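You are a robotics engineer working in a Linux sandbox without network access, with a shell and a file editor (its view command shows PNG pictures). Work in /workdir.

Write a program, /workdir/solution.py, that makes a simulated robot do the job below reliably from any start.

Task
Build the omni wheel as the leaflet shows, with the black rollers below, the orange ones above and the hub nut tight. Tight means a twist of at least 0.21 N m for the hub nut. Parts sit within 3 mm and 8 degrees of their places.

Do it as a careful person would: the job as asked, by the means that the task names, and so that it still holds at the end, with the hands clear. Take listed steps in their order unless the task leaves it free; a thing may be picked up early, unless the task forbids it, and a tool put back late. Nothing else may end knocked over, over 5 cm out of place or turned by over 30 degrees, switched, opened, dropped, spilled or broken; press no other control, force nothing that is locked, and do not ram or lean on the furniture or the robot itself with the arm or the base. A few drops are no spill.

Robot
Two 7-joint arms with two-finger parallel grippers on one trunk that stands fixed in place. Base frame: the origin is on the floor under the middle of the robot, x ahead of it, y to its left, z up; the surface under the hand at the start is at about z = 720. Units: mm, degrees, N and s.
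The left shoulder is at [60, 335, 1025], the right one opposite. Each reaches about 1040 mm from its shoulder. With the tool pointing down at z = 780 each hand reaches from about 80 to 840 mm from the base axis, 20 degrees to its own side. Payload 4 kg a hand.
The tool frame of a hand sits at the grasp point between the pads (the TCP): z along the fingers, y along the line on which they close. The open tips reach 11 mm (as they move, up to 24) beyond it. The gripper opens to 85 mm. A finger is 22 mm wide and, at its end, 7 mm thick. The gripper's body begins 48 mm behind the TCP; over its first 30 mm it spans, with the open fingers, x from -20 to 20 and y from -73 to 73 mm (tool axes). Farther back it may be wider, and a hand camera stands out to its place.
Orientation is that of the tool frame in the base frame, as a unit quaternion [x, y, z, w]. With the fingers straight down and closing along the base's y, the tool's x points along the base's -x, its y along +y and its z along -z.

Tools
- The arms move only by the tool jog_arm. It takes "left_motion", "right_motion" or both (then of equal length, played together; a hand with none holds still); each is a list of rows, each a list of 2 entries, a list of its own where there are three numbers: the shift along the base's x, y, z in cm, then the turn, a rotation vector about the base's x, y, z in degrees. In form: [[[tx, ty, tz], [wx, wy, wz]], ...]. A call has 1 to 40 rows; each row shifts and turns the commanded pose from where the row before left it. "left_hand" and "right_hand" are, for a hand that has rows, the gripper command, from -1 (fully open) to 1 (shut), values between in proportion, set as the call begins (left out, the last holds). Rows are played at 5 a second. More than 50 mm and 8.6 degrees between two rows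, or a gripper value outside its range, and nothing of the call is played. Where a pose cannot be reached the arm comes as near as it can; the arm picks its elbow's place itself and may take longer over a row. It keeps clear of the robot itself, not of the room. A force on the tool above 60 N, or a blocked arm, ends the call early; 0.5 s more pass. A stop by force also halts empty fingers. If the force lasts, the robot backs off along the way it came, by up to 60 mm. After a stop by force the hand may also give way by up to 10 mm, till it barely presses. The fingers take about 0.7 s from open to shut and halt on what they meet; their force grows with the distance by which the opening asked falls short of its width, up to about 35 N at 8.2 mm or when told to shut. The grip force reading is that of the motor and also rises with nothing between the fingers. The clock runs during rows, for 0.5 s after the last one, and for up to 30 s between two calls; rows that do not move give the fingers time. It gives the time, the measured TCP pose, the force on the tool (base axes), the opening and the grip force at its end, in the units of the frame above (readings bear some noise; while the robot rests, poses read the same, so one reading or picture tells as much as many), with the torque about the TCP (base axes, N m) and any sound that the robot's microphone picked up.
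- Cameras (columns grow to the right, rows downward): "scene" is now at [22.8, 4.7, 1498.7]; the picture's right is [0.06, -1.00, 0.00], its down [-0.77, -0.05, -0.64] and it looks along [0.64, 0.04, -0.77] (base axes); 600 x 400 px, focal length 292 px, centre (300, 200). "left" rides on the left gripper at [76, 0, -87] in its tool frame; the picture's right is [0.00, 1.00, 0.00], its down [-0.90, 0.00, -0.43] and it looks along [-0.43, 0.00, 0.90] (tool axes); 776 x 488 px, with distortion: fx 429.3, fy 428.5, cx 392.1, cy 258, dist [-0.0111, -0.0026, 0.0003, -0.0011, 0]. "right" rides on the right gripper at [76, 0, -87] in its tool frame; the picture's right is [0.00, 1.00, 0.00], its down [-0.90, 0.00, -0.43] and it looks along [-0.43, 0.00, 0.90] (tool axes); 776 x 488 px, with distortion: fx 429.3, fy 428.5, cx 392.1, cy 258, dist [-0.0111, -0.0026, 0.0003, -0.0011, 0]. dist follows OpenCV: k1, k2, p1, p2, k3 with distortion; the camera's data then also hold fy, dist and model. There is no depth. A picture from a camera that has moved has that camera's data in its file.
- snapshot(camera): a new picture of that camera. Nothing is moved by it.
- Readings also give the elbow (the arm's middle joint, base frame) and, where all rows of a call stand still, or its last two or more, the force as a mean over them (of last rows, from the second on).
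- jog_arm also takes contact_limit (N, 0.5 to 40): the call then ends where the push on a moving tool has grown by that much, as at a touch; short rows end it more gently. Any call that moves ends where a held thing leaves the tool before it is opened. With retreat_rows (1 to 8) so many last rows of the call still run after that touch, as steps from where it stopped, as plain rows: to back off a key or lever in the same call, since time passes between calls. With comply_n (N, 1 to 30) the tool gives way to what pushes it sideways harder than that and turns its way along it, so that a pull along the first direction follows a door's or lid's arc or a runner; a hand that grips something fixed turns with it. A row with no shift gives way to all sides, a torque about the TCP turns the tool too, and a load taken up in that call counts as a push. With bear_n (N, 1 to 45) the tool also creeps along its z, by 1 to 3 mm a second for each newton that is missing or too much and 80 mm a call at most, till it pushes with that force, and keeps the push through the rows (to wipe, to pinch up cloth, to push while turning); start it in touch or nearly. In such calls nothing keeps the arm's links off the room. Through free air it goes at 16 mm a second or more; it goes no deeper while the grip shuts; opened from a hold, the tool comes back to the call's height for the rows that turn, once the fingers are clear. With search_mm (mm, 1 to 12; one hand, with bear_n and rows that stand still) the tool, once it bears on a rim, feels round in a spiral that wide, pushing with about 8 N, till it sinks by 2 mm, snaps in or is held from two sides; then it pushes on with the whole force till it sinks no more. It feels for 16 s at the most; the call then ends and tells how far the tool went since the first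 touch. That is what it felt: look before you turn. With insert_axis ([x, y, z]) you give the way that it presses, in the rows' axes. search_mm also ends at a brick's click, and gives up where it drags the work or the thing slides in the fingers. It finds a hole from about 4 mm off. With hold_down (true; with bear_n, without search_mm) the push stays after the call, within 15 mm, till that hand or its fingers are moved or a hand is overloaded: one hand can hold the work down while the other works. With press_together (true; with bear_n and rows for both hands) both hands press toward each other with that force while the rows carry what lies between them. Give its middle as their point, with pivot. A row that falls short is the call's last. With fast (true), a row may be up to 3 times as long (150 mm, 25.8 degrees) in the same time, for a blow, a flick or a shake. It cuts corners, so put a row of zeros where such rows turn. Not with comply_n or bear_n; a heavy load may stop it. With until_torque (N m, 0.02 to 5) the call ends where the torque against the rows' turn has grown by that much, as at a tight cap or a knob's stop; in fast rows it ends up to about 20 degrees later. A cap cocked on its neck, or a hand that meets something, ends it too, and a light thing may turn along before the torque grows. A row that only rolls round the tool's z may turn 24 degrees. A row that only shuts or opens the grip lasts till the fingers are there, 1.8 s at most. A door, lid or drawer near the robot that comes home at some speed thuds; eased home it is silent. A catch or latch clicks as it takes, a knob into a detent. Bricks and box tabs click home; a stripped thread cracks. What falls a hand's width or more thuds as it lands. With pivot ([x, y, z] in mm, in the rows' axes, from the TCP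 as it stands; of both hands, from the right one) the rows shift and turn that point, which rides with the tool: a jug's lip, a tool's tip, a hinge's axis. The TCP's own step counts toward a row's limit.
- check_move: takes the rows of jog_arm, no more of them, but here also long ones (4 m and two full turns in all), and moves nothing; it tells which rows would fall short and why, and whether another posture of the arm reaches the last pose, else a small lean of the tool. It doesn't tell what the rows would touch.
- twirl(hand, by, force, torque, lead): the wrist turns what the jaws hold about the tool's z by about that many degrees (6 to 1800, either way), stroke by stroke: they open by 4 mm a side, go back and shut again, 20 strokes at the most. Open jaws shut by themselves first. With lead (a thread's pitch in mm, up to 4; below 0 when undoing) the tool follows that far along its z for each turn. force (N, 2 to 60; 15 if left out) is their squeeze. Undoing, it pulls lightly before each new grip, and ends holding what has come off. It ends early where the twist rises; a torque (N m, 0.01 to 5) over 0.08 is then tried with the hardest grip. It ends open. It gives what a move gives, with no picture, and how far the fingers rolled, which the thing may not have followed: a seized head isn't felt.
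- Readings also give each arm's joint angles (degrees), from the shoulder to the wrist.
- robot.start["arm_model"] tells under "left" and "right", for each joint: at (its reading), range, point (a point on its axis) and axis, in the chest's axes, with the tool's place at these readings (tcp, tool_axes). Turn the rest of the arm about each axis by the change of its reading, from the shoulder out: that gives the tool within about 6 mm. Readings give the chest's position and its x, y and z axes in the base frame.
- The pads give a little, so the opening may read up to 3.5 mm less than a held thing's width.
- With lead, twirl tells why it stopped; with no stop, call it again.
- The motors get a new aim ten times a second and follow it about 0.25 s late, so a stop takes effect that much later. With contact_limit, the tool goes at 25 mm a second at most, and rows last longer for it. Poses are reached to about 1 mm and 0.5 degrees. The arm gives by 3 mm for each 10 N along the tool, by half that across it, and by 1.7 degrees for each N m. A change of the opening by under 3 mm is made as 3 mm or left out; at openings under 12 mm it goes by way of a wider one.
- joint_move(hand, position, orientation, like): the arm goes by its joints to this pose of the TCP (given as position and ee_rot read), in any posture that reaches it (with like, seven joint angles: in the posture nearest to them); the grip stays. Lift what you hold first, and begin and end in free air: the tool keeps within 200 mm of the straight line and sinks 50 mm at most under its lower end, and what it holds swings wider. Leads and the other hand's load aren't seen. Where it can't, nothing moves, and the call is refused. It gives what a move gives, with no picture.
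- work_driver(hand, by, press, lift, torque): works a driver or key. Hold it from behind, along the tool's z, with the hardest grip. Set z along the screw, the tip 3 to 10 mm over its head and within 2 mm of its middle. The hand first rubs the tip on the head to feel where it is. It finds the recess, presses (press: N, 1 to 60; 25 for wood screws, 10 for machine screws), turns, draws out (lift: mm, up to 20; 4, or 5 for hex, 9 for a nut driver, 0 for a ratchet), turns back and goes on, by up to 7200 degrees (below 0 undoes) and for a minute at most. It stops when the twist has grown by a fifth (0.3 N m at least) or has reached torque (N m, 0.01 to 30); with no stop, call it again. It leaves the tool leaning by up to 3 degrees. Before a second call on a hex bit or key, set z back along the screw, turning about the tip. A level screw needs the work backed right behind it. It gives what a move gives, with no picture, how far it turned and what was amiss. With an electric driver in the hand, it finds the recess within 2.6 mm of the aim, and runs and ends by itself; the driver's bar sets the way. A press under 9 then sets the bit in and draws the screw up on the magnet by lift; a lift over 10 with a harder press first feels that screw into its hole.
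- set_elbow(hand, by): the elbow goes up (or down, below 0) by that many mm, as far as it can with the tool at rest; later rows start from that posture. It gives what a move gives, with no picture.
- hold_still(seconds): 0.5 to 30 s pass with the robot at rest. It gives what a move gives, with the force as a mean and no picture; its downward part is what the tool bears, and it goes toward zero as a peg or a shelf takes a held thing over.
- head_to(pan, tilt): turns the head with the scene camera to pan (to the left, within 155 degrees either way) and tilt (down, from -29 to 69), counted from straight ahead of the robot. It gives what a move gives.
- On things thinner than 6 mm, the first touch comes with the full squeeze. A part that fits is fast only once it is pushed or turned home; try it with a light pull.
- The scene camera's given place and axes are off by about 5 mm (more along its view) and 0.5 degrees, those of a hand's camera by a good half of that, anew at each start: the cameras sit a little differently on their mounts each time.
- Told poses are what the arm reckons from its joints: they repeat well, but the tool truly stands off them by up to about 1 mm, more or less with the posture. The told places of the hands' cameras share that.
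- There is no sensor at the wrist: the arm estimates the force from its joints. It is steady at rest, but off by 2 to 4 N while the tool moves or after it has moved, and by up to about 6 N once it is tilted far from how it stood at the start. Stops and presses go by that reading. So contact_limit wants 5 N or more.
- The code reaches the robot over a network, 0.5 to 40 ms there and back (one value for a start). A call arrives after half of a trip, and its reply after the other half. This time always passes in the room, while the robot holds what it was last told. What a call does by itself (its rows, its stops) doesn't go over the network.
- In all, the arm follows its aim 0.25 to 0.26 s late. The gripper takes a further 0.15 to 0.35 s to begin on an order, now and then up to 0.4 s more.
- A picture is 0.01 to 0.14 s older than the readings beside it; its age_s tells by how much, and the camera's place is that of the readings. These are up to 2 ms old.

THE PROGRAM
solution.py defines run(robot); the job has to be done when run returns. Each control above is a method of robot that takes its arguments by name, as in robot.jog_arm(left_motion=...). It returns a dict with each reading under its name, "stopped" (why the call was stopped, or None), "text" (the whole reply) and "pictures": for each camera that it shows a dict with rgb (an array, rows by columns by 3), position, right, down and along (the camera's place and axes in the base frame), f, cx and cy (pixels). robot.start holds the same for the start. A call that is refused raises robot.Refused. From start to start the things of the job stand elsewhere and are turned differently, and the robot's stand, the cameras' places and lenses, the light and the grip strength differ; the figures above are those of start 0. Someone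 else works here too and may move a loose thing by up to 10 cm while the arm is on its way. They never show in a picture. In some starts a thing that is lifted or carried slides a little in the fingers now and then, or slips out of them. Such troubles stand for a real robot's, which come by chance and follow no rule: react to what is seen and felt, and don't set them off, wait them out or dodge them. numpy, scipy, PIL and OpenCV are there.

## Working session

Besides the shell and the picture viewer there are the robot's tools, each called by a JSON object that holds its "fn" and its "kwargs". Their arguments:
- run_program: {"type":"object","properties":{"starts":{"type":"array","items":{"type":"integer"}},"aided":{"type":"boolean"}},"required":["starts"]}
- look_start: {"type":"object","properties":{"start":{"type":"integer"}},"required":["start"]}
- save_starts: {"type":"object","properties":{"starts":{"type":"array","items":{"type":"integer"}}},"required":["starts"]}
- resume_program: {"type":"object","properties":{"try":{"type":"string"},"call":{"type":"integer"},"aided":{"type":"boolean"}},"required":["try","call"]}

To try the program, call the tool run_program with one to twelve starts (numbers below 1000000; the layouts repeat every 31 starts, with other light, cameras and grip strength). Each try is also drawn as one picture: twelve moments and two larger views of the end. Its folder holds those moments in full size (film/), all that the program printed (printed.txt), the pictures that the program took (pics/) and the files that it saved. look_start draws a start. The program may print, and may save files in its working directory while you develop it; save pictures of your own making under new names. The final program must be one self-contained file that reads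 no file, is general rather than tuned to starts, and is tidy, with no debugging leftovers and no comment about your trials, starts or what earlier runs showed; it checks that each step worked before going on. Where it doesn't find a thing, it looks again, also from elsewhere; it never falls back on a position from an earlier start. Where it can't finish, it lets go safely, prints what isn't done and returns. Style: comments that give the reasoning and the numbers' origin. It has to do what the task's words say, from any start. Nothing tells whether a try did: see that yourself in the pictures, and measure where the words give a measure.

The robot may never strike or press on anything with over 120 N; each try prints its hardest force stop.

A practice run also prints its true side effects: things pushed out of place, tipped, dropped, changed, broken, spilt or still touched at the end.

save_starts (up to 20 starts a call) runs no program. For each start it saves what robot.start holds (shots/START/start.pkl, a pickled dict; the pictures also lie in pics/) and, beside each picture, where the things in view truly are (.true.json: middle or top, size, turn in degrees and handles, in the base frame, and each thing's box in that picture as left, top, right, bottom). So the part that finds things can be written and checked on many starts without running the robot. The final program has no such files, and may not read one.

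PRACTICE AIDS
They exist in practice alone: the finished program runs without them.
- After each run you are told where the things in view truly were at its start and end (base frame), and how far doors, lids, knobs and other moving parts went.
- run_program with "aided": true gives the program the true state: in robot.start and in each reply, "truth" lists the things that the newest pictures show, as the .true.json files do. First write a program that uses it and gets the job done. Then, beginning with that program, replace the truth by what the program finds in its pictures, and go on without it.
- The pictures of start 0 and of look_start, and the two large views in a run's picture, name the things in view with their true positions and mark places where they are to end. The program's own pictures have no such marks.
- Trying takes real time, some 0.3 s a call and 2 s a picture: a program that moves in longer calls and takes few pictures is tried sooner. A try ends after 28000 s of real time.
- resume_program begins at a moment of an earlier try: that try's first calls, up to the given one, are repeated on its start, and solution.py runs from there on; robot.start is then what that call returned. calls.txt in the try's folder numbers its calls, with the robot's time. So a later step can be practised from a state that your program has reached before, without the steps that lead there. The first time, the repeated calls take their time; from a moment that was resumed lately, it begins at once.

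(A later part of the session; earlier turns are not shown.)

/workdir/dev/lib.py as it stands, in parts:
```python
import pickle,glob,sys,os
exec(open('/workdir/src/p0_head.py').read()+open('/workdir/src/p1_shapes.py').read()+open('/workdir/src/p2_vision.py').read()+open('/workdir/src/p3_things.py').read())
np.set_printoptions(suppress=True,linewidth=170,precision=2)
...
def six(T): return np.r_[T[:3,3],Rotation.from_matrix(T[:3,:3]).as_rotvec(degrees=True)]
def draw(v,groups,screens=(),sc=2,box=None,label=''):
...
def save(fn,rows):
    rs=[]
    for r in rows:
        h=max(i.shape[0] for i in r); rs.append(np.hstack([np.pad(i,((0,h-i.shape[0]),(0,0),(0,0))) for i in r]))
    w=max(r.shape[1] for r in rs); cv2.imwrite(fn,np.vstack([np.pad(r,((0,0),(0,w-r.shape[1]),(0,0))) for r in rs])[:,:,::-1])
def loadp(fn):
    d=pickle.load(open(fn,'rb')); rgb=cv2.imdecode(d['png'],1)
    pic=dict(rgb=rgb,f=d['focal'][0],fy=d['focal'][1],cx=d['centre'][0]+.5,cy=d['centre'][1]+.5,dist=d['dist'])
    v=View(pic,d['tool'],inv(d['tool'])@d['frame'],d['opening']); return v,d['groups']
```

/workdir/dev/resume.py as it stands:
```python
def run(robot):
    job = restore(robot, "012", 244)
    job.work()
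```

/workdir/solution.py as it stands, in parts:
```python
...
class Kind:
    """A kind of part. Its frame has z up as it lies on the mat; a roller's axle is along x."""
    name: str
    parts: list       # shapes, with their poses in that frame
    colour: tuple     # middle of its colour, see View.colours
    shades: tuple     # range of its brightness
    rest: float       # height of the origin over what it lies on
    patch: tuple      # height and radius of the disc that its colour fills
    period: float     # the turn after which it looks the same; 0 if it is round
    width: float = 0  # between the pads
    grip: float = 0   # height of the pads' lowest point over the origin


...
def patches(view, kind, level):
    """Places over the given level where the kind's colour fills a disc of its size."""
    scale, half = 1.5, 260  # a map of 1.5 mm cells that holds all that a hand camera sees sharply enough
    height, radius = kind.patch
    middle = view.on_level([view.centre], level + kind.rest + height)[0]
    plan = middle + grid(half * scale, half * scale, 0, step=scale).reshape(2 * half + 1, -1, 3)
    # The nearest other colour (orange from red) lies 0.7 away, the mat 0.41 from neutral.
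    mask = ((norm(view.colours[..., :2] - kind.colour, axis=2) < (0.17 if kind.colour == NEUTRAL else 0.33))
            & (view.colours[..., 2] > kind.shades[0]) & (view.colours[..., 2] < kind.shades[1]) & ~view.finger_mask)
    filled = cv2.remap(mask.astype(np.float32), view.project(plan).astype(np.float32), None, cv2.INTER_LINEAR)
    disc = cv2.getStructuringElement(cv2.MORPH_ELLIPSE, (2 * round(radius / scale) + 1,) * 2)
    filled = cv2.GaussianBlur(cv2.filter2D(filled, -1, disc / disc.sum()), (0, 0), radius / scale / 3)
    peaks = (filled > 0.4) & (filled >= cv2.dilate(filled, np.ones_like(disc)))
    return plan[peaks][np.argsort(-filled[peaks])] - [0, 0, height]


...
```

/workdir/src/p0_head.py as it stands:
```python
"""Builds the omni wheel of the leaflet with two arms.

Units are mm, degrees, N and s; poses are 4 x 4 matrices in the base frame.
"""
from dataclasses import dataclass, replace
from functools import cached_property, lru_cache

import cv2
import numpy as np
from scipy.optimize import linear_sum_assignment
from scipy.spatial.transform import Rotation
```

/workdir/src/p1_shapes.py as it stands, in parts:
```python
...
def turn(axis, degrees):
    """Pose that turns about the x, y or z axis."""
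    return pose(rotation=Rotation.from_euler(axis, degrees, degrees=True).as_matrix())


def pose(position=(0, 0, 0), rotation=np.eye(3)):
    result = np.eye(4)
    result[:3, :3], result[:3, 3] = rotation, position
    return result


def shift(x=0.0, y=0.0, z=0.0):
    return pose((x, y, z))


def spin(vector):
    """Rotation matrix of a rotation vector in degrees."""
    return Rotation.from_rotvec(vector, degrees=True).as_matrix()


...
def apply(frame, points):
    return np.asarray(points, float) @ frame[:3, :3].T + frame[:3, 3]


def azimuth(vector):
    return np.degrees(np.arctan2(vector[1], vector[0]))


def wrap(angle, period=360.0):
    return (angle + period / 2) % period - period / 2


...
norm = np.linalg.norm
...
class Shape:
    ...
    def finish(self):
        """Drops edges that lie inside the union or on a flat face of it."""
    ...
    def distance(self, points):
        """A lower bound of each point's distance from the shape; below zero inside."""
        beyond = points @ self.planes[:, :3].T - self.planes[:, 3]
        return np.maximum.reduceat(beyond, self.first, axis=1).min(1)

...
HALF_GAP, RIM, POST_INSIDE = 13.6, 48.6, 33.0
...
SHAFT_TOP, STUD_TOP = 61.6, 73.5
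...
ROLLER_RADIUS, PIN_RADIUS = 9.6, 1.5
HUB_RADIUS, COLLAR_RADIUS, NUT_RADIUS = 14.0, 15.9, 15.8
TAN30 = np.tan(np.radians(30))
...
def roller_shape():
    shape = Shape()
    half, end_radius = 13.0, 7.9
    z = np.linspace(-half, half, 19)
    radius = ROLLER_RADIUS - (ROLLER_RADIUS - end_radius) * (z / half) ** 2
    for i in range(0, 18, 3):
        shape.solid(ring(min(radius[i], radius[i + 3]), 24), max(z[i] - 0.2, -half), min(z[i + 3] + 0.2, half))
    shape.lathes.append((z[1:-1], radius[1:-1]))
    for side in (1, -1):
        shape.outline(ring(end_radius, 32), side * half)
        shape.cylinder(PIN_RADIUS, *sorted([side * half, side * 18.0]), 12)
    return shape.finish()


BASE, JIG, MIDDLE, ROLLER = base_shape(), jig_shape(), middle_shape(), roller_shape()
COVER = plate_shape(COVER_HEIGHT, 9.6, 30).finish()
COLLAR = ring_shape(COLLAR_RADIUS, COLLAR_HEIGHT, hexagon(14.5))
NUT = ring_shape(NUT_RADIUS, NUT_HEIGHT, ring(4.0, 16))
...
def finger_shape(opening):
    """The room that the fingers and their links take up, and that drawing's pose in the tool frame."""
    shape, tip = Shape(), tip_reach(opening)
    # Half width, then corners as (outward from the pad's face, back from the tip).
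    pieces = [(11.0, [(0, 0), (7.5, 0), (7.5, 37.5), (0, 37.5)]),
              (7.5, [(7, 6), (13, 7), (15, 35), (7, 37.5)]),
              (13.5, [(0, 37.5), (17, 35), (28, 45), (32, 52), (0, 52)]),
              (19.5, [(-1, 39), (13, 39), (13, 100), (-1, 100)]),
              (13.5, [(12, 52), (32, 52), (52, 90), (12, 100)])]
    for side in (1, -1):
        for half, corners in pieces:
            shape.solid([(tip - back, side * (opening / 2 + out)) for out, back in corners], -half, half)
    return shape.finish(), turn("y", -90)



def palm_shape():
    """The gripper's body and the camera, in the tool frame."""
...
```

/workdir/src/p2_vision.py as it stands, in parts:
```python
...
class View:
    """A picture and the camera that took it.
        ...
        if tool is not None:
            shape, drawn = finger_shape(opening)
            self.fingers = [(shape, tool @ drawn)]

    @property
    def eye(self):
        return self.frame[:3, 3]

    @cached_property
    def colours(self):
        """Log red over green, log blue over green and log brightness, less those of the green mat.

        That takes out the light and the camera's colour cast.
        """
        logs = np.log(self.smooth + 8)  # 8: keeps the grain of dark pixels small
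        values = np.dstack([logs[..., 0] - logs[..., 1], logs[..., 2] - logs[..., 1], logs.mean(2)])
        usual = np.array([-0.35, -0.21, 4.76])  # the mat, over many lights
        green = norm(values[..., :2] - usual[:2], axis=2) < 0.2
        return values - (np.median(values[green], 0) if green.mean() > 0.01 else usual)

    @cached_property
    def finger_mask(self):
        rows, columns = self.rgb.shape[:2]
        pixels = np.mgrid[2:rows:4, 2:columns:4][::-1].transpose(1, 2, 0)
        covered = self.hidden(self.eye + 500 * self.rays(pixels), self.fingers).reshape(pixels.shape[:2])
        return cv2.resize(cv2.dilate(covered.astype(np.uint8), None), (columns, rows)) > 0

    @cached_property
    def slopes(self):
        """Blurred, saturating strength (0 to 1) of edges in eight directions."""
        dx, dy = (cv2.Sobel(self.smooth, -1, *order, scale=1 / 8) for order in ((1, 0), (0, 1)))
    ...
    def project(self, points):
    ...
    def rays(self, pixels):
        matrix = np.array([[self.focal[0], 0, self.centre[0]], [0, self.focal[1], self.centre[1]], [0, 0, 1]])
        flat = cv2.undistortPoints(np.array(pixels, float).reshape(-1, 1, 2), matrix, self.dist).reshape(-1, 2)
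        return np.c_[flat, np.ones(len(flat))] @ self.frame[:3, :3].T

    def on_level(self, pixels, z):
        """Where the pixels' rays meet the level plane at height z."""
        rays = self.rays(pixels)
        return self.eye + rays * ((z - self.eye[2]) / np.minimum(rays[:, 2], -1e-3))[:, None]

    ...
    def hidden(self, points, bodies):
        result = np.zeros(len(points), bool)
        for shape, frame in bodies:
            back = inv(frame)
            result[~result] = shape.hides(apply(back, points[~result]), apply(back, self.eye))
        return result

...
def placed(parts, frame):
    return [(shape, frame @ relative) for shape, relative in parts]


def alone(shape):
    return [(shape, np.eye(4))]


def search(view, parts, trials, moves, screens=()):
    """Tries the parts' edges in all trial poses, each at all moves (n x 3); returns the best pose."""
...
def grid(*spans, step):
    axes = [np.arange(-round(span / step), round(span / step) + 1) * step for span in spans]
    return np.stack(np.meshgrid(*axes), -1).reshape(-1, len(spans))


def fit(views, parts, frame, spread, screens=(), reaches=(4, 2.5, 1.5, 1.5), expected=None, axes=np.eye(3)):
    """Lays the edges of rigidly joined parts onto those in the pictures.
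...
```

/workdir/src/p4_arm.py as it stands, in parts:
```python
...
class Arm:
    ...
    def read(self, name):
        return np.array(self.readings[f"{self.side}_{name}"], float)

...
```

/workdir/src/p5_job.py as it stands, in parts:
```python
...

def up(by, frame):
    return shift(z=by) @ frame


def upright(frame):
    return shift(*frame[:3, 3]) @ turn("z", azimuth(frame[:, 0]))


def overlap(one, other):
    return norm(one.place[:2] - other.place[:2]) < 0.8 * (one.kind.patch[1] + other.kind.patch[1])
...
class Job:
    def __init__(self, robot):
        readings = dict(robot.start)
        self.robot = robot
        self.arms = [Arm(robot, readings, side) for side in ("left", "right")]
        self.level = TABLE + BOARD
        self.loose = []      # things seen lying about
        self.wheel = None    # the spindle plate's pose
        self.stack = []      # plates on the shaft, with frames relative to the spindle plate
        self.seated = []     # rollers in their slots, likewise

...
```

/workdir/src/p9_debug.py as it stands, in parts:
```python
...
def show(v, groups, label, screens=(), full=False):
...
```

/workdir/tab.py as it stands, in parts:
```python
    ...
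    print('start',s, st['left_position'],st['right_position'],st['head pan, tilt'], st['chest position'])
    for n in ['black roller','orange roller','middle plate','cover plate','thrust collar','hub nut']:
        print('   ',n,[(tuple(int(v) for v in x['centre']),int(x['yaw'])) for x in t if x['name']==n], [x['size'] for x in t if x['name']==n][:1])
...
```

```bash
cd /workdir && cp -r src src_v1 && python3 - <<'EOF'
s=open('src/p1_shapes.py').read()
s=s.replace("HUB_RADIUS, COLLAR_RADIUS, NUT_RADIUS = 14.0, 15.9, 15.8","HUB_RADIUS, COLLAR_RADIUS, NUT_RADIUS = 14.0, 15.9, 15.65\nROLLER_LENGTH = 36.0                      # over its pins")
s=s.replace("side * 18.0]","side * ROLLER_LENGTH / 2]")
s=s.replace('''def spin(vector):''','''def up(by, frame):
    return shift(z=by) @ frame


def upright(frame):
    return shift(*frame[:3, 3]) @ turn("z", azimuth(frame[:, 0]))


def spin(vector):''')
s=s.replace("    return shape.finish(), turn(\"y\", -90)\n\n\n\n","    return shape.finish(), turn(\"y\", -90)\n\n\n")
open('src/p1_shapes.py','w').write(s)
s=open('src/p2_vision.py').read()
old=s[s.index("    @cached_property\n    def finger_mask"):s.index("    @cached_property\n    def slopes")]
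new='''    @cached_property
    def finger_mask(self):
        return self.silhouette(self.fingers)

    def silhouette(self, bodies):
        rows, columns = self.rgb.shape[:2]
        pixels = np.mgrid[2:rows:4, 2:columns:4][::-1].transpose(1, 2, 0)
        covered = self.hidden(self.eye + 900 * self.rays(pixels), bodies).reshape(pixels.shape[:2])
        return cv2.resize(cv2.dilate(covered.astype(np.uint8), None), (columns, rows)) > 0

    def sample(self, image, points):
        """An image's values where the points (rows x columns x 3) show."""
        return cv2.remap(image.astype(np.float32), self.project(points).astype(np.float32), None, cv2.INTER_LINEAR)

'''
s=s.replace(old,new)
open('src/p2_vision.py','w').write(s)
EOF
cat > src/p3_things.py <<'EOF'


# ---------------------------------------------------------------- finding things

@dataclass(frozen=True, eq=False)
class Kind:
    """A kind of part. Its frame has z up as it lies on the mat; a roller's axle is along x."""
    name: str
    parts: list       # shapes, with their poses in that frame
    colour: tuple     # middle of its colour, see View.colours
    shades: tuple     # range of its brightness
    rest: float       # height of the origin over what it lies on
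    patch: tuple      # height and radius of the disc that its colour fills
    period: float     # the turn after which it looks the same; 0 if it is round
    radius: float     # of the room that it takes up on the mat
    width: float = 0  # between the pads
    grip: float = 0   # height of the pads' lowest point over the origin

    @cached_property
    def skin(self):
        """Points just under its surface, evenly spread."""
        shape, drawn = self.parts[0]
        points = np.random.default_rng(0).uniform(shape.points.min(0) - 2, shape.points.max(0) + 2, (6000, 3))
        return apply(drawn, points[abs(shape.distance(points) + 0.8) < 0.6][:150])


# Colours are medians over pictures in all kinds of light. The pads reach 4.5 mm past a roller's
# axle; they stay just clear of the face round a hub, and of what a ring is set on.
NEUTRAL, DARK, LIGHT = (0.36, 0.2), (-2.5, -0.25), (-0.25, 0.9)
BLACK_ROLLER = Kind("black roller", [(ROLLER, turn("y", 90))], NEUTRAL, DARK, ROLLER_RADIUS, (2, 10), 180,
                    ROLLER_LENGTH / 2, 2 * ROLLER_RADIUS, -4.5)
ORANGE_ROLLER = replace(BLACK_ROLLER, name="orange roller", colour=(0.98, -0.52), shades=(-1.2, 0.6))
BASE_PLATE = Kind("spindle plate", alone(BASE), NEUTRAL, LIGHT, 0, (4, 29), 60, RIM)
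MIDDLE_PLATE = Kind("middle plate", alone(MIDDLE), (-0.15, 0.71), (-1.6, 0.4), 0, (14, 40), 60,
                    RIM, 2 * HUB_RADIUS, 13.5)
COVER_PLATE = Kind("cover plate", alone(COVER), NEUTRAL, LIGHT, 0, (10, 29), 60, RIM, 2 * HUB_RADIUS, 10.6)
THRUST_COLLAR = Kind("thrust collar", alone(COLLAR), (1.41, 0.02), (-1.6, 0.2), 0, (7, 16), 60,
                     COLLAR_RADIUS, 2 * COLLAR_RADIUS, 1.5)
HUB_NUT = Kind("hub nut", alone(NUT), NEUTRAL, DARK, 0, (10, 16), 0, NUT_RADIUS, 2 * NUT_RADIUS, 4.5)
ROLLERS, PLATES, RINGS = (BLACK_ROLLER, ORANGE_ROLLER), (MIDDLE_PLATE, COVER_PLATE), (THRUST_COLLAR, HUB_NUT)

# A part that is really there shows two thirds or more of its edges, a wrong pose hardly half.
FOUND = 0.55


@dataclass(eq=False)
class Thing:
    kind: Kind
    frame: np.ndarray
    share: float = 1.0  # of its edges that were found

    @property
    def place(self):
        return self.frame[:3, 3]

    @property
    def bodies(self):
        return placed(self.kind.parts, self.frame)

    def overlaps(self, other):
        return norm(self.place[:2] - other.place[:2]) < 0.8 * (self.kind.patch[1] + other.kind.patch[1])

    def turned_like(self, frame):
        """Of the frames that describe this thing equally well, the one nearest to the given frame."""
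        angle = azimuth(frame[:3, 0] @ self.frame[:3, :3])
        return self.frame @ turn("z", angle - (wrap(angle, self.kind.period) if self.kind.period else 0))


def surest(things):
    return max(things, key=lambda thing: thing.share)


def coloured(view, kind):
    """The pixels of a kind's colour. The nearest other one (orange, red) lies 0.7 away, the mat 0.41 from neutral."""
    return ((norm(view.colours[..., :2] - kind.colour, axis=2) < (0.17 if kind.colour == NEUTRAL else 0.33))
            & (view.colours[..., 2] > kind.shades[0]) & (view.colours[..., 2] < kind.shades[1]) & ~view.finger_mask)


def patches(view, kind, level):
    """Places over the given level where the kind's colour fills a disc of its size."""
    scale, half = 1.5, 260  # a map of 1.5 mm cells that holds all that a hand camera sees sharply enough
    height, radius = kind.patch
    middle = view.on_level([view.centre], level + kind.rest + height)[0]
    plan = middle + grid(half * scale, half * scale, 0, step=scale).reshape(2 * half + 1, -1, 3)
    disc = cv2.getStructuringElement(cv2.MORPH_ELLIPSE, (2 * round(radius / scale) + 1,) * 2)
    filled = cv2.filter2D(view.sample(coloured(view, kind), plan), -1, disc / disc.sum())
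    filled = cv2.GaussianBlur(filled, (0, 0), radius / scale / 3)
    peaks = (filled > 0.4) & (filled >= cv2.dilate(filled, np.ones_like(disc)))
    return plan[peaks][np.argsort(-filled[peaks])] - [0, 0, height]


def recognise(view, kind, place, screens=()):
    """Fits a part that lies flat near the place, at that height."""
    screens = view.fingers + list(screens)
    angles = np.arange(0, kind.period, kind.period / 15) if kind.period else [0]
    reach = 3 + kind.patch[1] / 4  # how far a patch's middle strays through shading and slant
    frame = search(view, kind.parts, [shift(*place) @ turn("z", angle) for angle in angles],
                   grid(reach, reach, 0, step=reach / 8), screens)
    return Thing(kind, *fit([view], kind.parts, frame, (5, 5, 1, 0.2, 0.2, 10 if kind.period else 0.01), screens))


def refit(views, thing, screens):
    """Fits a part that may lean, starting from a pose that is a few millimetres and degrees off."""
    kind, screens = thing.kind, list(screens)
    frame = search(views[0], kind.parts, [thing.frame], grid(3, 3, 0, step=0.5), screens)
    spread = (3, 3, 2, 0.01 if kind in ROLLERS else 5, 5, 8 if kind.period else 0.01)
    return Thing(kind, *fit(views, kind.parts, frame, spread, screens, (7, 5, 4, 2.5, 1.5, 1.5), axes=frame[:3, :3]))


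def right_way_up(kind, frame):
    """A roller is the same when spun on its axle, a ring when turned over."""
    if kind in ROLLERS:
        return frame @ turn("x", -np.degrees(np.arctan2(frame[2, 1], frame[2, 2])))
    if kind in RINGS and frame[2, 2] < 0:
        return frame @ shift(z=kind.parts[0][0].points[:, 2].max()) @ turn("x", 180)
    return frame


def locate(views, kind, spot, screens, alike):
    """Finds a part that has tumbled and lies anyhow, within 90 mm of a spot on the mat.

    Random poses are bred until the part's skin falls on its colour in all views, leaving out the
    known bodies of that colour (`alike`). The edges then decide between the best places.
    """
    random = np.random.default_rng(0)
    masks = [(coloured(view, kind) & ~view.silhouette(alike)).astype(np.float32) for view in views]

    def merits(places, turns, blur):
        points = places[:, None] + kind.skin @ turns.transpose(0, 2, 1)
        inside = sum(view.sample(cv2.GaussianBlur(mask, (0, 0), blur), points).mean(1)
                     for view, mask in zip(views, masks))
        sunk = np.maximum(spot[2] - 1 - points[..., 2].min(1), 0)
        return inside - 0.05 * sunk - (kind in PLATES) * (turns[:, 2, 2] < 0.3)

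    places = spot + random.uniform((-90, -90, 0), (90, 90, STUD_TOP + 5), (20000, 3))
    turns = Rotation.random(len(places), random).as_matrix()
    first = merits(places, turns, 8)
    things = []
    for _ in range(5):
        best = np.argsort(-first)[:40]
        best = best[norm(places[best] - places[best[0]], axis=1) < kind.radius]
        first[norm(places - places[best[0]], axis=1) < 0.7 * kind.radius] = -np.inf
        some_places, some_turns = places[best], turns[best]
        for step in np.geomspace(6, 0.4, 14):
            parents = random.integers(len(some_places), size=600)
            some_places = some_places[parents] + random.normal(0, step / 2, (600, 3))
            some_turns = spin(random.normal(0, np.degrees(step / kind.radius), (600, 3))) @ some_turns[parents]
            best = np.argsort(-merits(some_places, some_turns, 1 + step))[:30]
            some_places, some_turns = some_places[best], some_turns[best]
        frame = right_way_up(kind, pose(some_places[0], some_turns[0]))
        yaws = range(0, 60, 10) if kind is THRUST_COLLAR else [0]  # its outline does not tell its hexagon's turn
        things += [refit(views, Thing(kind, frame @ turn("z", yaw)), screens) for yaw in yaws]
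    return surest(things)
EOF
cat > dev/t8.py <<'EOF'
exec(open('/workdir/dev/lib.py').read())
import time
ims=[]
def test(files,kind,spot,screens=[],alike=[]):
    vs=[loadp('/workdir/runs/'+f)[0] for f in files]
    t=time.time(); th=locate(vs,kind,np.array(spot,float),screens,alike); print(kind.name,six(th.frame),round(th.share,2),round(time.time()-t,1))
    ims.extend(draw(v,[th.bodies],v.fingers,sc=1.5) for v in vs)
test(['015_start2/v001_notice.pkl','015_start2/v002_notice.pkl'],THRUST_COLLAR,[740,20,740])
test(['015_start2/v001_notice.pkl','015_start2/v002_notice.pkl'],HUB_NUT,[740,-20,740])
test(['015_start2/v002_notice.pkl','015_start2/v009_pick.pkl'],COVER_PLATE,[730,-170,740])
test(['015_start2/v001_notice.pkl','015_start2/v003_pick.pkl'],BLACK_ROLLER,[620,200,740])
test(['015_start2/v004_notice.pkl','015_start2/v005_pick.pkl'],MIDDLE_PLATE,[720,220,740])
test(['012_start0/v004_seated.pkl','012_start0/v006_hover.pkl'],ORANGE_ROLLER,[642,-10,740])
save('/workdir/pics/m.png',[ims[:6],ims[6:]])
EOF
ls runs/015_start2/*.pkl | head -30 | tr '\n' ' '; python3 dev/t8.py
```

```text
runs/015_start2/state109.pkl runs/015_start2/state111.pkl runs/015_start2/state14.pkl runs/015_start2/state37.pkl runs/015_start2/state65.pkl runs/015_start2/state8.pkl runs/015_start2/state87.pkl runs/015_start2/state99.pkl runs/015_start2/v001_notice.pkl runs/015_start2/v002_notice.pkl runs/015_start2/v003_pick.pkl runs/015_start2/v004_notice.pkl runs/015_start2/v005_pick.pkl runs/015_start2/v006_hover.pkl runs/015_start2/v007_hover.pkl runs/015_start2/v008_seated.pkl runs/015_start2/v009_pick.pkl runs/015_start2/v010_hover.pkl runs/015_start2/v011_hover.pkl runs/015_start2/v012_seated.pkl runs/015_start2/v013_pick.pkl runs/015_start2/v014_hover.pkl runs/015_start2/v015_hover.pkl runs/015_start2/v016_seated.pkl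 runs/015_start2/v017_pick.pkl runs/015_start2/v018_pick.pkl runs/015_start2/v019_hover.pkl runs/015_start2/v020_hover.pkl runs/015_start2/v021_hover.pkl runs/015_start2/v022_nut.pkl thrust collar [761.71  37.23 740.61   3.74   1.32 128.75] 0.96 2.1
hub nut [756.02 -66.9  752.32 -72.1    2.71 -70.2 ] 0.54 1.6
cover plate [ 748.24 -190.22  739.6    -0.65   -0.11  120.16] 0.82 1.8
black roller [635.86 235.84 742.09   4.01  15.07   1.53] 0.65 1.4
middle plate [745.51 247.97 740.18  -0.06   0.07  60.29] 0.72 2.9
orange roller [688.09  -4.99 751.94   6.47  -6.44  89.95] 0.41 1.7
```

```bash
cd /workdir && ls -la . src src_v1 dev && wc -l src/*.py && cat build.py res.sh && cat src/p0*.py src/p1_shapes.py
```

```text
.:
total 112
drwxr-xr-x  9 agent agent  4096 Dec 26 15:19 .
drwxr-xr-x 22 root  root   4096 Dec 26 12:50 ..
-rw-r--r--  1 agent agent   424 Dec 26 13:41 build.py
drwxr-xr-x  2 agent agent  4096 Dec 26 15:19 dev
drwxr-xr-x  2 agent agent  4096 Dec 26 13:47 pics
-rwxr-xr-x  1 agent agent   215 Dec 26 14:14 res.sh
drwxr-xr-x 21 agent agent  4096 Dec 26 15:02 runs
drwxr-xr-x 22 agent agent  4096 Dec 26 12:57 shots
-rw-r--r--  1 agent agent 62439 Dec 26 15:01 solution.py
drwxr-xr-x  2 agent agent  4096 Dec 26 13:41 src
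drwxr-xr-x  2 agent agent  4096 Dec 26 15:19 src_v1
drwxr-xr-x  3 agent agent  4096 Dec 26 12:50 start0
-rw-r--r--  1 agent agent   695 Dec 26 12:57 tab.py

dev:
total 128
drwxr-xr-x 2 agent agent 4096 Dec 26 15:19 .
drwxr-xr-x 9 agent agent 4096 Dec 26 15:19 ..
-rw-r--r-- 1 agent agent 2273 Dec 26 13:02 base.py
-rw-r--r-- 1 agent agent 2754 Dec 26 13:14 dims.py
-rw-r--r-- 1 agent agent  825 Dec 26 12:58 e1.py
-rw-r--r-- 1 agent agent 1694 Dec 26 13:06 e2.py
-rw-r--r-- 1 agent agent 1729 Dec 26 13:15 e3.py
-rw-r--r-- 1 agent agent  549 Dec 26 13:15 f1.py
-rw-r--r-- 1 agent agent 2478 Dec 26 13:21 f2.py
-rw-r--r-- 1 agent agent  388 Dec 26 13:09 g1.py
-rw-r--r-- 1 agent agent 2016 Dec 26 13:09 g2.py
-rw-r--r-- 1 agent agent  978 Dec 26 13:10 g3.py
-rw-r--r-- 1 agent agent 5566 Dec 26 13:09 gridposes.pkl
-rw-r--r-- 1 agent agent 2152 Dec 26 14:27 lib.py
-rw-r--r-- 1 agent agent  734 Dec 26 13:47 m.py
-rw-r--r-- 1 agent agent 7802 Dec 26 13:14 model.py
-rw-r--r-- 1 agent agent  582 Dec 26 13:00 mont.py
-rw-r--r-- 1 agent agent   68 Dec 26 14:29 resume.py
-rw-r--r-- 1 agent agent 1529 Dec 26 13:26 t1.py
-rw-r--r-- 1 agent agent  754 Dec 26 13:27 t2.py
-rw-r--r-- 1 agent agent 1438 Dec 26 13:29 t3.py
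-rw-r--r-- 1 agent agent 1327 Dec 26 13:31 t4.py
-rw-r--r-- 1 agent agent 1174 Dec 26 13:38 t5.py
-rw-r--r-- 1 agent agent  951 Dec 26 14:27 t6.py
-rw-r--r-- 1 agent agent 1474 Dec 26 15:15 t7.py
-rw-r--r-- 1 agent agent  964 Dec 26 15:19 t8.py
-rw-r--r-- 1 agent agent 3136 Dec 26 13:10 vis.py
-rw-r--r-- 1 agent agent 2006 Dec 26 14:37 x1.py
-rw-r--r-- 1 agent agent   63 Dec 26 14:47 x2.py
-rw-r--r-- 1 agent agent 1198 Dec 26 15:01 x3.py

src:
total 88
drwxr-xr-x 2 agent agent  4096 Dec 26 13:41 .
drwxr-xr-x 9 agent agent  4096 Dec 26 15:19 ..
-rw-r--r-- 1 agent agent   354 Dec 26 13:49 p0_head.py
-rw-r--r-- 1 agent agent 13047 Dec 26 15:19 p1_shapes.py
-rw-r--r-- 1 agent agent 11150 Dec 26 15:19 p2_vision.py
-rw-r--r-- 1 agent agent  8067 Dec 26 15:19 p3_things.py
-rw-r--r-- 1 agent agent  8305 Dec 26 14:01 p4_arm.py
-rw-r--r-- 1 agent agent 21408 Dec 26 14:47 p5_job.py
-rw-r--r-- 1 agent agent  3497 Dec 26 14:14 p9_debug.py

src_v1:
total 84
drwxr-xr-x 2 agent agent  4096 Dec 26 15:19 .
drwxr-xr-x 9 agent agent  4096 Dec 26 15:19 ..
-rw-r--r-- 1 agent agent   354 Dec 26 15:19 p0_head.py
-rw-r--r-- 1 agent agent 12836 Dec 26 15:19 p1_shapes.py
-rw-r--r-- 1 agent agent 10846 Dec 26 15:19 p2_vision.py
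-rw-r--r-- 1 agent agent  3993 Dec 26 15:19 p3_things.py
-rw-r--r-- 1 agent agent  8305 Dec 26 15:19 p4_arm.py
-rw-r--r-- 1 agent agent 21408 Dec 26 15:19 p5_job.py
-rw-r--r-- 1 agent agent  3497 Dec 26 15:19 p9_debug.py
   12 src/p0_head.py
  323 src/p1_shapes.py
  219 src/p2_vision.py
  153 src/p3_things.py
  169 src/p4_arm.py
  402 src/p5_job.py
   55 src/p9_debug.py
 1333 total
import sys,glob,re
final='final' in sys.argv
parts=[open(f).read() for f in sorted(glob.glob('/workdir/src/p*.py')) if not (final and 'debug' in f)]
s=''.join(parts)
if final: s=''.join(l for l in s.splitlines(True) if '# DEBUG' not in l)
for a in sys.argv[1:]:
    if a.endswith('.py'): s+='\n\n'+open(a).read()
open('/workdir/solution.py','w').write(s); compile(s,'solution.py','exec'); print(len(s.splitlines()),'lines')
#!/bin/bash
# res.sh RUN CALL [extra python lines file]
cd /workdir
printf 'def run(robot):\n    job = restore(robot, "%s", %s)\n    %s\n' "$1" "$2" "${3:-job.work()}" > dev/resume.py
python3 build.py dev/resume.py
"""Builds the omni wheel of the leaflet with two arms.

Units are mm, degrees, N and s; poses are 4 x 4 matrices in the base frame.
"""
from dataclasses import dataclass, replace
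from functools import cached_property, lru_cache

import cv2
import numpy as np
from scipy.optimize import linear_sum_assignment
from scipy.spatial.transform import Rotation


# ---------------------------------------------------------------- poses

def turn(axis, degrees):
    """Pose that turns about the x, y or z axis."""
    return pose(rotation=Rotation.from_euler(axis, degrees, degrees=True).as_matrix())


def pose(position=(0, 0, 0), rotation=np.eye(3)):
    result = np.eye(4)
    result[:3, :3], result[:3, 3] = rotation, position
    return result


def shift(x=0.0, y=0.0, z=0.0):
    return pose((x, y, z))


def up(by, frame):
    return shift(z=by) @ frame


def upright(frame):
    return shift(*frame[:3, 3]) @ turn("z", azimuth(frame[:, 0]))


def spin(vector):
    """Rotation matrix of a rotation vector in degrees."""
    return Rotation.from_rotvec(vector, degrees=True).as_matrix()


def turn_between(start, end):
    """Rotation vector (base axes, degrees) from one pose's orientation to another's."""
    return Rotation.from_matrix(end[:3, :3] @ start[:3, :3].T).as_rotvec(degrees=True)


def apply(frame, points):
    return np.asarray(points, float) @ frame[:3, :3].T + frame[:3, 3]


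def azimuth(vector):
    return np.degrees(np.arctan2(vector[1], vector[0]))


def wrap(angle, period=360.0):
    return (angle + period / 2) % period - period / 2


def tilt(frame):
    return np.degrees(np.arccos(np.clip(frame[2, 2], -1, 1)))


inv = np.linalg.inv
norm = np.linalg.norm


# ---------------------------------------------------------------- shapes

def ring(radius, corners, first=0.0):
    angles = np.radians(first + np.arange(corners) * 360 / corners)
    return radius * np.c_[np.cos(angles), np.sin(angles)]


def hexagon(across_flats):
    return ring(across_flats / np.sqrt(3), 6, 30)


def oblong(x0, x1, y0, y1):
    return np.array([(x0, y0), (x1, y0), (x1, y1), (x0, y1)], float)


def turned(polygon, degrees):
    return np.asarray(polygon, float) @ turn("z", degrees)[:2, :2].T


class Shape:
    """A union of convex prisms along z, with points sampled on the edges that a camera sees."""

    SPACING = 1.5  # between edge samples: about 5 px at working distance

    def __init__(self):
        self.solids, self.samples, self.lathes = [], [], []

    def line(self, start, end, sides=np.zeros((2, 3))):
        """An edge; `sides` are the two directions off it, to test whether it is buried."""
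        start, end = np.array(start, float), np.array(end, float)
        length = norm(end - start)
        count = max(1, round(length / self.SPACING))
        for t in (np.arange(count) + 0.5) / count:
            self.samples.append([start + t * (end - start), (end - start) / length, *sides])

    def outline(self, polygon, z):
        for start, end in zip(polygon, np.roll(polygon, -1, 0)):
            self.line([*start, z], [*end, z])

    def solid(self, polygon, z0, z1):
        """A prism that hides things but has no edges of its own."""
        polygon = np.array(polygon, float)
        if cv2.contourArea(polygon.astype(np.float32), True) < 0:
            polygon = polygon[::-1]
        sides = np.roll(polygon, -1, 0) - polygon
        normals = np.c_[sides[:, 1], -sides[:, 0], np.zeros(len(sides))] / norm(sides, axis=1)[:, None]
        walls = np.c_[normals, (normals[:, :2] * polygon).sum(1)]
        self.solids.append(np.r_[walls, [[0, 0, 1, z1], [0, 0, -1, -z0]]])
        return polygon, sides, normals

    def prism(self, polygon, z0, z1):
        polygon, sides, normals = self.solid(polygon, z0, z1)
        for i, corner in enumerate(polygon):
            for z in (z0, z1):
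                self.line([*corner, z], [*(corner + sides[i]), z], [normals[i], (0, 0, 1)])
            if normals[i] @ normals[i - 1] < 0.9:  # a real corner, not a step along a curve
                off = inv([normals[i, :2], normals[i - 1, :2]]).T
                self.line([*corner, z0], [*corner, z1], np.c_[off, [0, 0]])

    def cylinder(self, radius, z0, z1, corners=48):
        self.prism(ring(radius, corners), z0, z1)
        heights = np.linspace(z0 + 0.7, z1 - 0.7, max(2, round((z1 - z0) / self.SPACING)))
        self.lathes.append((heights, np.full(len(heights), radius)))

    def finish(self):
        """Drops edges that lie inside the union or on a flat face of it."""
        self.planes = np.vstack(self.solids).astype(np.float32)
        self.first = np.cumsum([0] + [len(solid) for solid in self.solids[:-1]])
        points, tangents, one, other = np.array(self.samples, float).reshape(-1, 4, 3).transpose(1, 0, 2)
        filled = sum((self.distance(points + 0.25 * (a * one + b * other)) < 0.02).astype(int)
                     for a in (-1, 1) for b in (-1, 1))
        real = (filled % 2 == 1) | ~one.any(1)
        self.points, self.tangents = points[real], tangents[real]
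        return self

    def distance(self, points):
        """A lower bound of each point's distance from the shape; below zero inside."""
        beyond = points @ self.planes[:, :3].T - self.planes[:, 3]
        return np.maximum.reduceat(beyond, self.first, axis=1).min(1)

    def hides(self, points, eye):
        """Which lines of sight from the points to the eye run through the shape."""
        normals = self.planes[:, :3].T
        room = self.planes[:, 3] - 0.15 - points.astype(np.float32) @ normals  # 0.15: not by their own face
        rate = (eye - points).astype(np.float32) @ normals
        rate[rate == 0] = 1e-9
        crossing = room / rate
        enter = np.maximum.reduceat(np.where(rate < 0, crossing, 0), self.first, axis=1)
        leave = np.minimum.reduceat(np.where(rate > 0, crossing, 1), self.first, axis=1)
        return (leave > np.maximum(enter, 0)).any(1)

    def edges(self, eye):
        """Edge samples and tangents, with the outlines of round faces as seen from the eye."""
        points, tangents = [self.points], [self.tangents]
        for z, radius in self.lathes:
            cosine = (radius + np.gradient(radius, z) * (eye[2] - z)) / np.hypot(*eye[:2])
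            if abs(cosine).max() < 1:
                for side in (-1, 1):
                    angle = np.arctan2(eye[1], eye[0]) + side * np.arccos(cosine)
                    contour = np.c_[radius * np.cos(angle), radius * np.sin(angle), z]
                    along = np.gradient(contour, axis=0)
                    points.append(contour)
                    tangents.append(along / norm(along, axis=1)[:, None])
        return np.vstack(points), np.vstack(tangents)


# The kit's dimensions were measured in close pictures from all sides, scaled by the
# mat's 50 mm grid; they are good to about 0.1 mm. Each part has its origin in the middle
# of its underside and a flat of its hexagon toward x; a roller has its axle along z.
SLOT_RADIUS = 40.0                        # of the rollers' axles from the wheel's axis
HALF_GAP, RIM, POST_INSIDE = 13.6, 48.6, 33.0
BASE_HEIGHT, MIDDLE_HEIGHT, COVER_HEIGHT, COLLAR_HEIGHT, NUT_HEIGHT = 14.4, 24.6, 15.9, 8.6, 13.8
SHAFT_TOP, STUD_TOP = 61.6, 73.5
SLOT_DEPTH = 5.5
ROLLER_RADIUS, PIN_RADIUS = 9.6, 1.5
HUB_RADIUS, COLLAR_RADIUS, NUT_RADIUS = 14.0, 15.9, 15.65
ROLLER_LENGTH = 36.0                      # over its pins
TAN30 = np.tan(np.radians(30))


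def on_rim(across):
    return np.sqrt(RIM ** 2 - across ** 2), across


def add_posts(shape, first_gap, z0, z1):
    """Six posts, each with two slots; drawn per half post as (radial, across the gap)."""
    inner, outer, back = 37.6, 42.4, 18.6
    halves = [([(POST_INSIDE, HALF_GAP), (inner, HALF_GAP), (inner, inner * TAN30),
                (POST_INSIDE, POST_INSIDE * TAN30)], z1),
              ([(outer, HALF_GAP), on_rim(HALF_GAP), on_rim(18.7), (outer, 23.75)], z1),
              ([(inner, back), (outer, back), (outer, 23.75), on_rim(RIM / 2), (inner, inner * TAN30)], z1),
              (oblong(inner, outer, HALF_GAP, back), z1 - SLOT_DEPTH)]
    for gap in range(first_gap, 360, 60):
        for side in (1, -1):
            for polygon, top in halves:
                shape.prism(turned(np.array(polygon) * [1, side], gap), z0, top)


def add_spokes(shape, first, length, z0, z1):
    for angle in range(first, 360, 60):
        shape.prism(turned(oblong(25, length, -5.5, 5.5), angle), z0, z1)


def add_caps(shape, first):
    """The six feet with which a plate closes the slots below it."""
    half = 30 - np.degrees(np.arcsin(HALF_GAP / RIM))
    arc = [turned((RIM, 0), angle) for angle in np.linspace(-half, half, 6)]
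    corner = turned((POST_INSIDE, HALF_GAP), -30)
    for angle in range(first, 360, 60):
        shape.prism(turned([corner, *arc, corner * [1, -1]], angle), 0, 6.9)


def base_shape():
    shape = Shape()
    shape.cylinder(29.45, 0, 3.7, 96)
    shape.cylinder(HUB_RADIUS, 3.7, 12.6)
    shape.solid(ring(12.3, 24), 12.6, BASE_HEIGHT)  # the hub's chamfered top
    shape.prism(hexagon(14), BASE_HEIGHT, SHAFT_TOP)
    shape.cylinder(3.2, SHAFT_TOP, STUD_TOP, 16)
    add_spokes(shape, 0, 36, 0, 3.7)
    add_posts(shape, 30, 0, BASE_HEIGHT)
    return shape.finish()


def jig_shape():
    """The wooden blocks round the base: one behind each post, and one in two of the gaps."""
    shape = Shape()
    for angle in range(0, 360, 60):
        shape.prism(turned(oblong(50.2, 58.3, -7.05, 7.05), angle), 0, 7)
    for angle in (90, 270):
        shape.prism(turned(oblong(51.4, 58.3, -9.1, 9.1), angle), 0, 7)
    return shape.finish()


def plate_shape(height, disc_top, first_cap):
    shape = Shape()
    shape.cylinder(29.45, 7, disc_top, 96)
    shape.cylinder(HUB_RADIUS, 0, height)
    shape.outline(hexagon(14.5), height)
    add_spokes(shape, first_cap, 46, 6.9, disc_top)
    add_caps(shape, first_cap)
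    return shape


def middle_shape():
    shape = plate_shape(MIDDLE_HEIGHT, 10.6, 0)
    add_spokes(shape, 30, 36, 7, 10.6)
    add_posts(shape, 0, 10.2, MIDDLE_HEIGHT)
    return shape.finish()


def ring_shape(radius, height, hole):
    shape = Shape()
    shape.cylinder(radius, 0, height)
    shape.outline(hole, height)
    return shape.finish()


def roller_shape():
    shape = Shape()
    half, end_radius = 13.0, 7.9
    z = np.linspace(-half, half, 19)
    radius = ROLLER_RADIUS - (ROLLER_RADIUS - end_radius) * (z / half) ** 2
    for i in range(0, 18, 3):
        shape.solid(ring(min(radius[i], radius[i + 3]), 24), max(z[i] - 0.2, -half), min(z[i + 3] + 0.2, half))
    shape.lathes.append((z[1:-1], radius[1:-1]))
    for side in (1, -1):
        shape.outline(ring(end_radius, 32), side * half)
        shape.cylinder(PIN_RADIUS, *sorted([side * half, side * ROLLER_LENGTH / 2]), 12)
    return shape.finish()


BASE, JIG, MIDDLE, ROLLER = base_shape(), jig_shape(), middle_shape(), roller_shape()
COVER = plate_shape(COVER_HEIGHT, 9.6, 30).finish()
COLLAR = ring_shape(COLLAR_RADIUS, COLLAR_HEIGHT, hexagon(14.5))
NUT = ring_shape(NUT_RADIUS, NUT_HEIGHT, ring(4.0, 16))


def tip_reach(opening):
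    """How far the fingertips stand beyond the TCP: they swing on links of 57.5 mm, from 11 to 24."""
    return np.sqrt(57.5 ** 2 - (opening / 2 - 5.7) ** 2) - 33.0


def pad_shape(opening):
    """Both pads (22 x 37.5 x 6.6, round corners), and the pose of that drawing in the tool frame."""
    shape, tip = Shape(), tip_reach(opening)
    corner = [(5.5, tip - 5.5) + turned((5.5, 0), angle) for angle in np.linspace(0, 90, 6)]
    face = np.array([(11, tip - 37.5), *corner, *(np.array(corner)[::-1] * [-1, 1]), (-11, tip - 37.5)])
    for side in (1, -1):
        inside, rubber, outside = (side * (opening / 2 + depth) for depth in (0, 1.25, 6.55))
        shape.solid(face, *sorted([inside, outside]))
        for start, end in zip(face[3:-1], face[4:]):
            shape.line([*start, inside], [*end, inside])
        for start, end in zip(face[:3], face[1:4]):
            shape.line([*start, outside], [*end, outside])
        shape.line([*face[0], rubber], [*face[1], rubber])
        shape.line([*face[0], rubber], [*face[0], outside])
        shape.line([*face[3], inside], [*face[3], outside])
    return shape.finish(), turn("x", 90)


@lru_cache
def finger_shape(opening):
    """The room that the fingers and their links take up, and that drawing's pose in the tool frame."""
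    shape, tip = Shape(), tip_reach(opening)
    # Half width, then corners as (outward from the pad's face, back from the tip).
    pieces = [(11.0, [(0, 0), (7.5, 0), (7.5, 37.5), (0, 37.5)]),
              (7.5, [(7, 6), (13, 7), (15, 35), (7, 37.5)]),
              (13.5, [(0, 37.5), (17, 35), (28, 45), (32, 52), (0, 52)]),
              (19.5, [(-1, 39), (13, 39), (13, 100), (-1, 100)]),
              (13.5, [(12, 52), (32, 52), (52, 90), (12, 100)])]
    for side in (1, -1):
        for half, corners in pieces:
            shape.solid([(tip - back, side * (opening / 2 + out)) for out, back in corners], -half, half)
    return shape.finish(), turn("y", -90)


def palm_shape():
    """The gripper's body and the camera, in the tool frame."""
    shape = Shape()
    shape.solid(oblong(-20, 20, -60, 60), -78, -48)
    shape.solid(oblong(-45, 45, -55, 55), -200, -78)
    shape.solid(oblong(20, 105, -25, 25), -130, -74)
    return shape.finish()


PALM = palm_shape()
```

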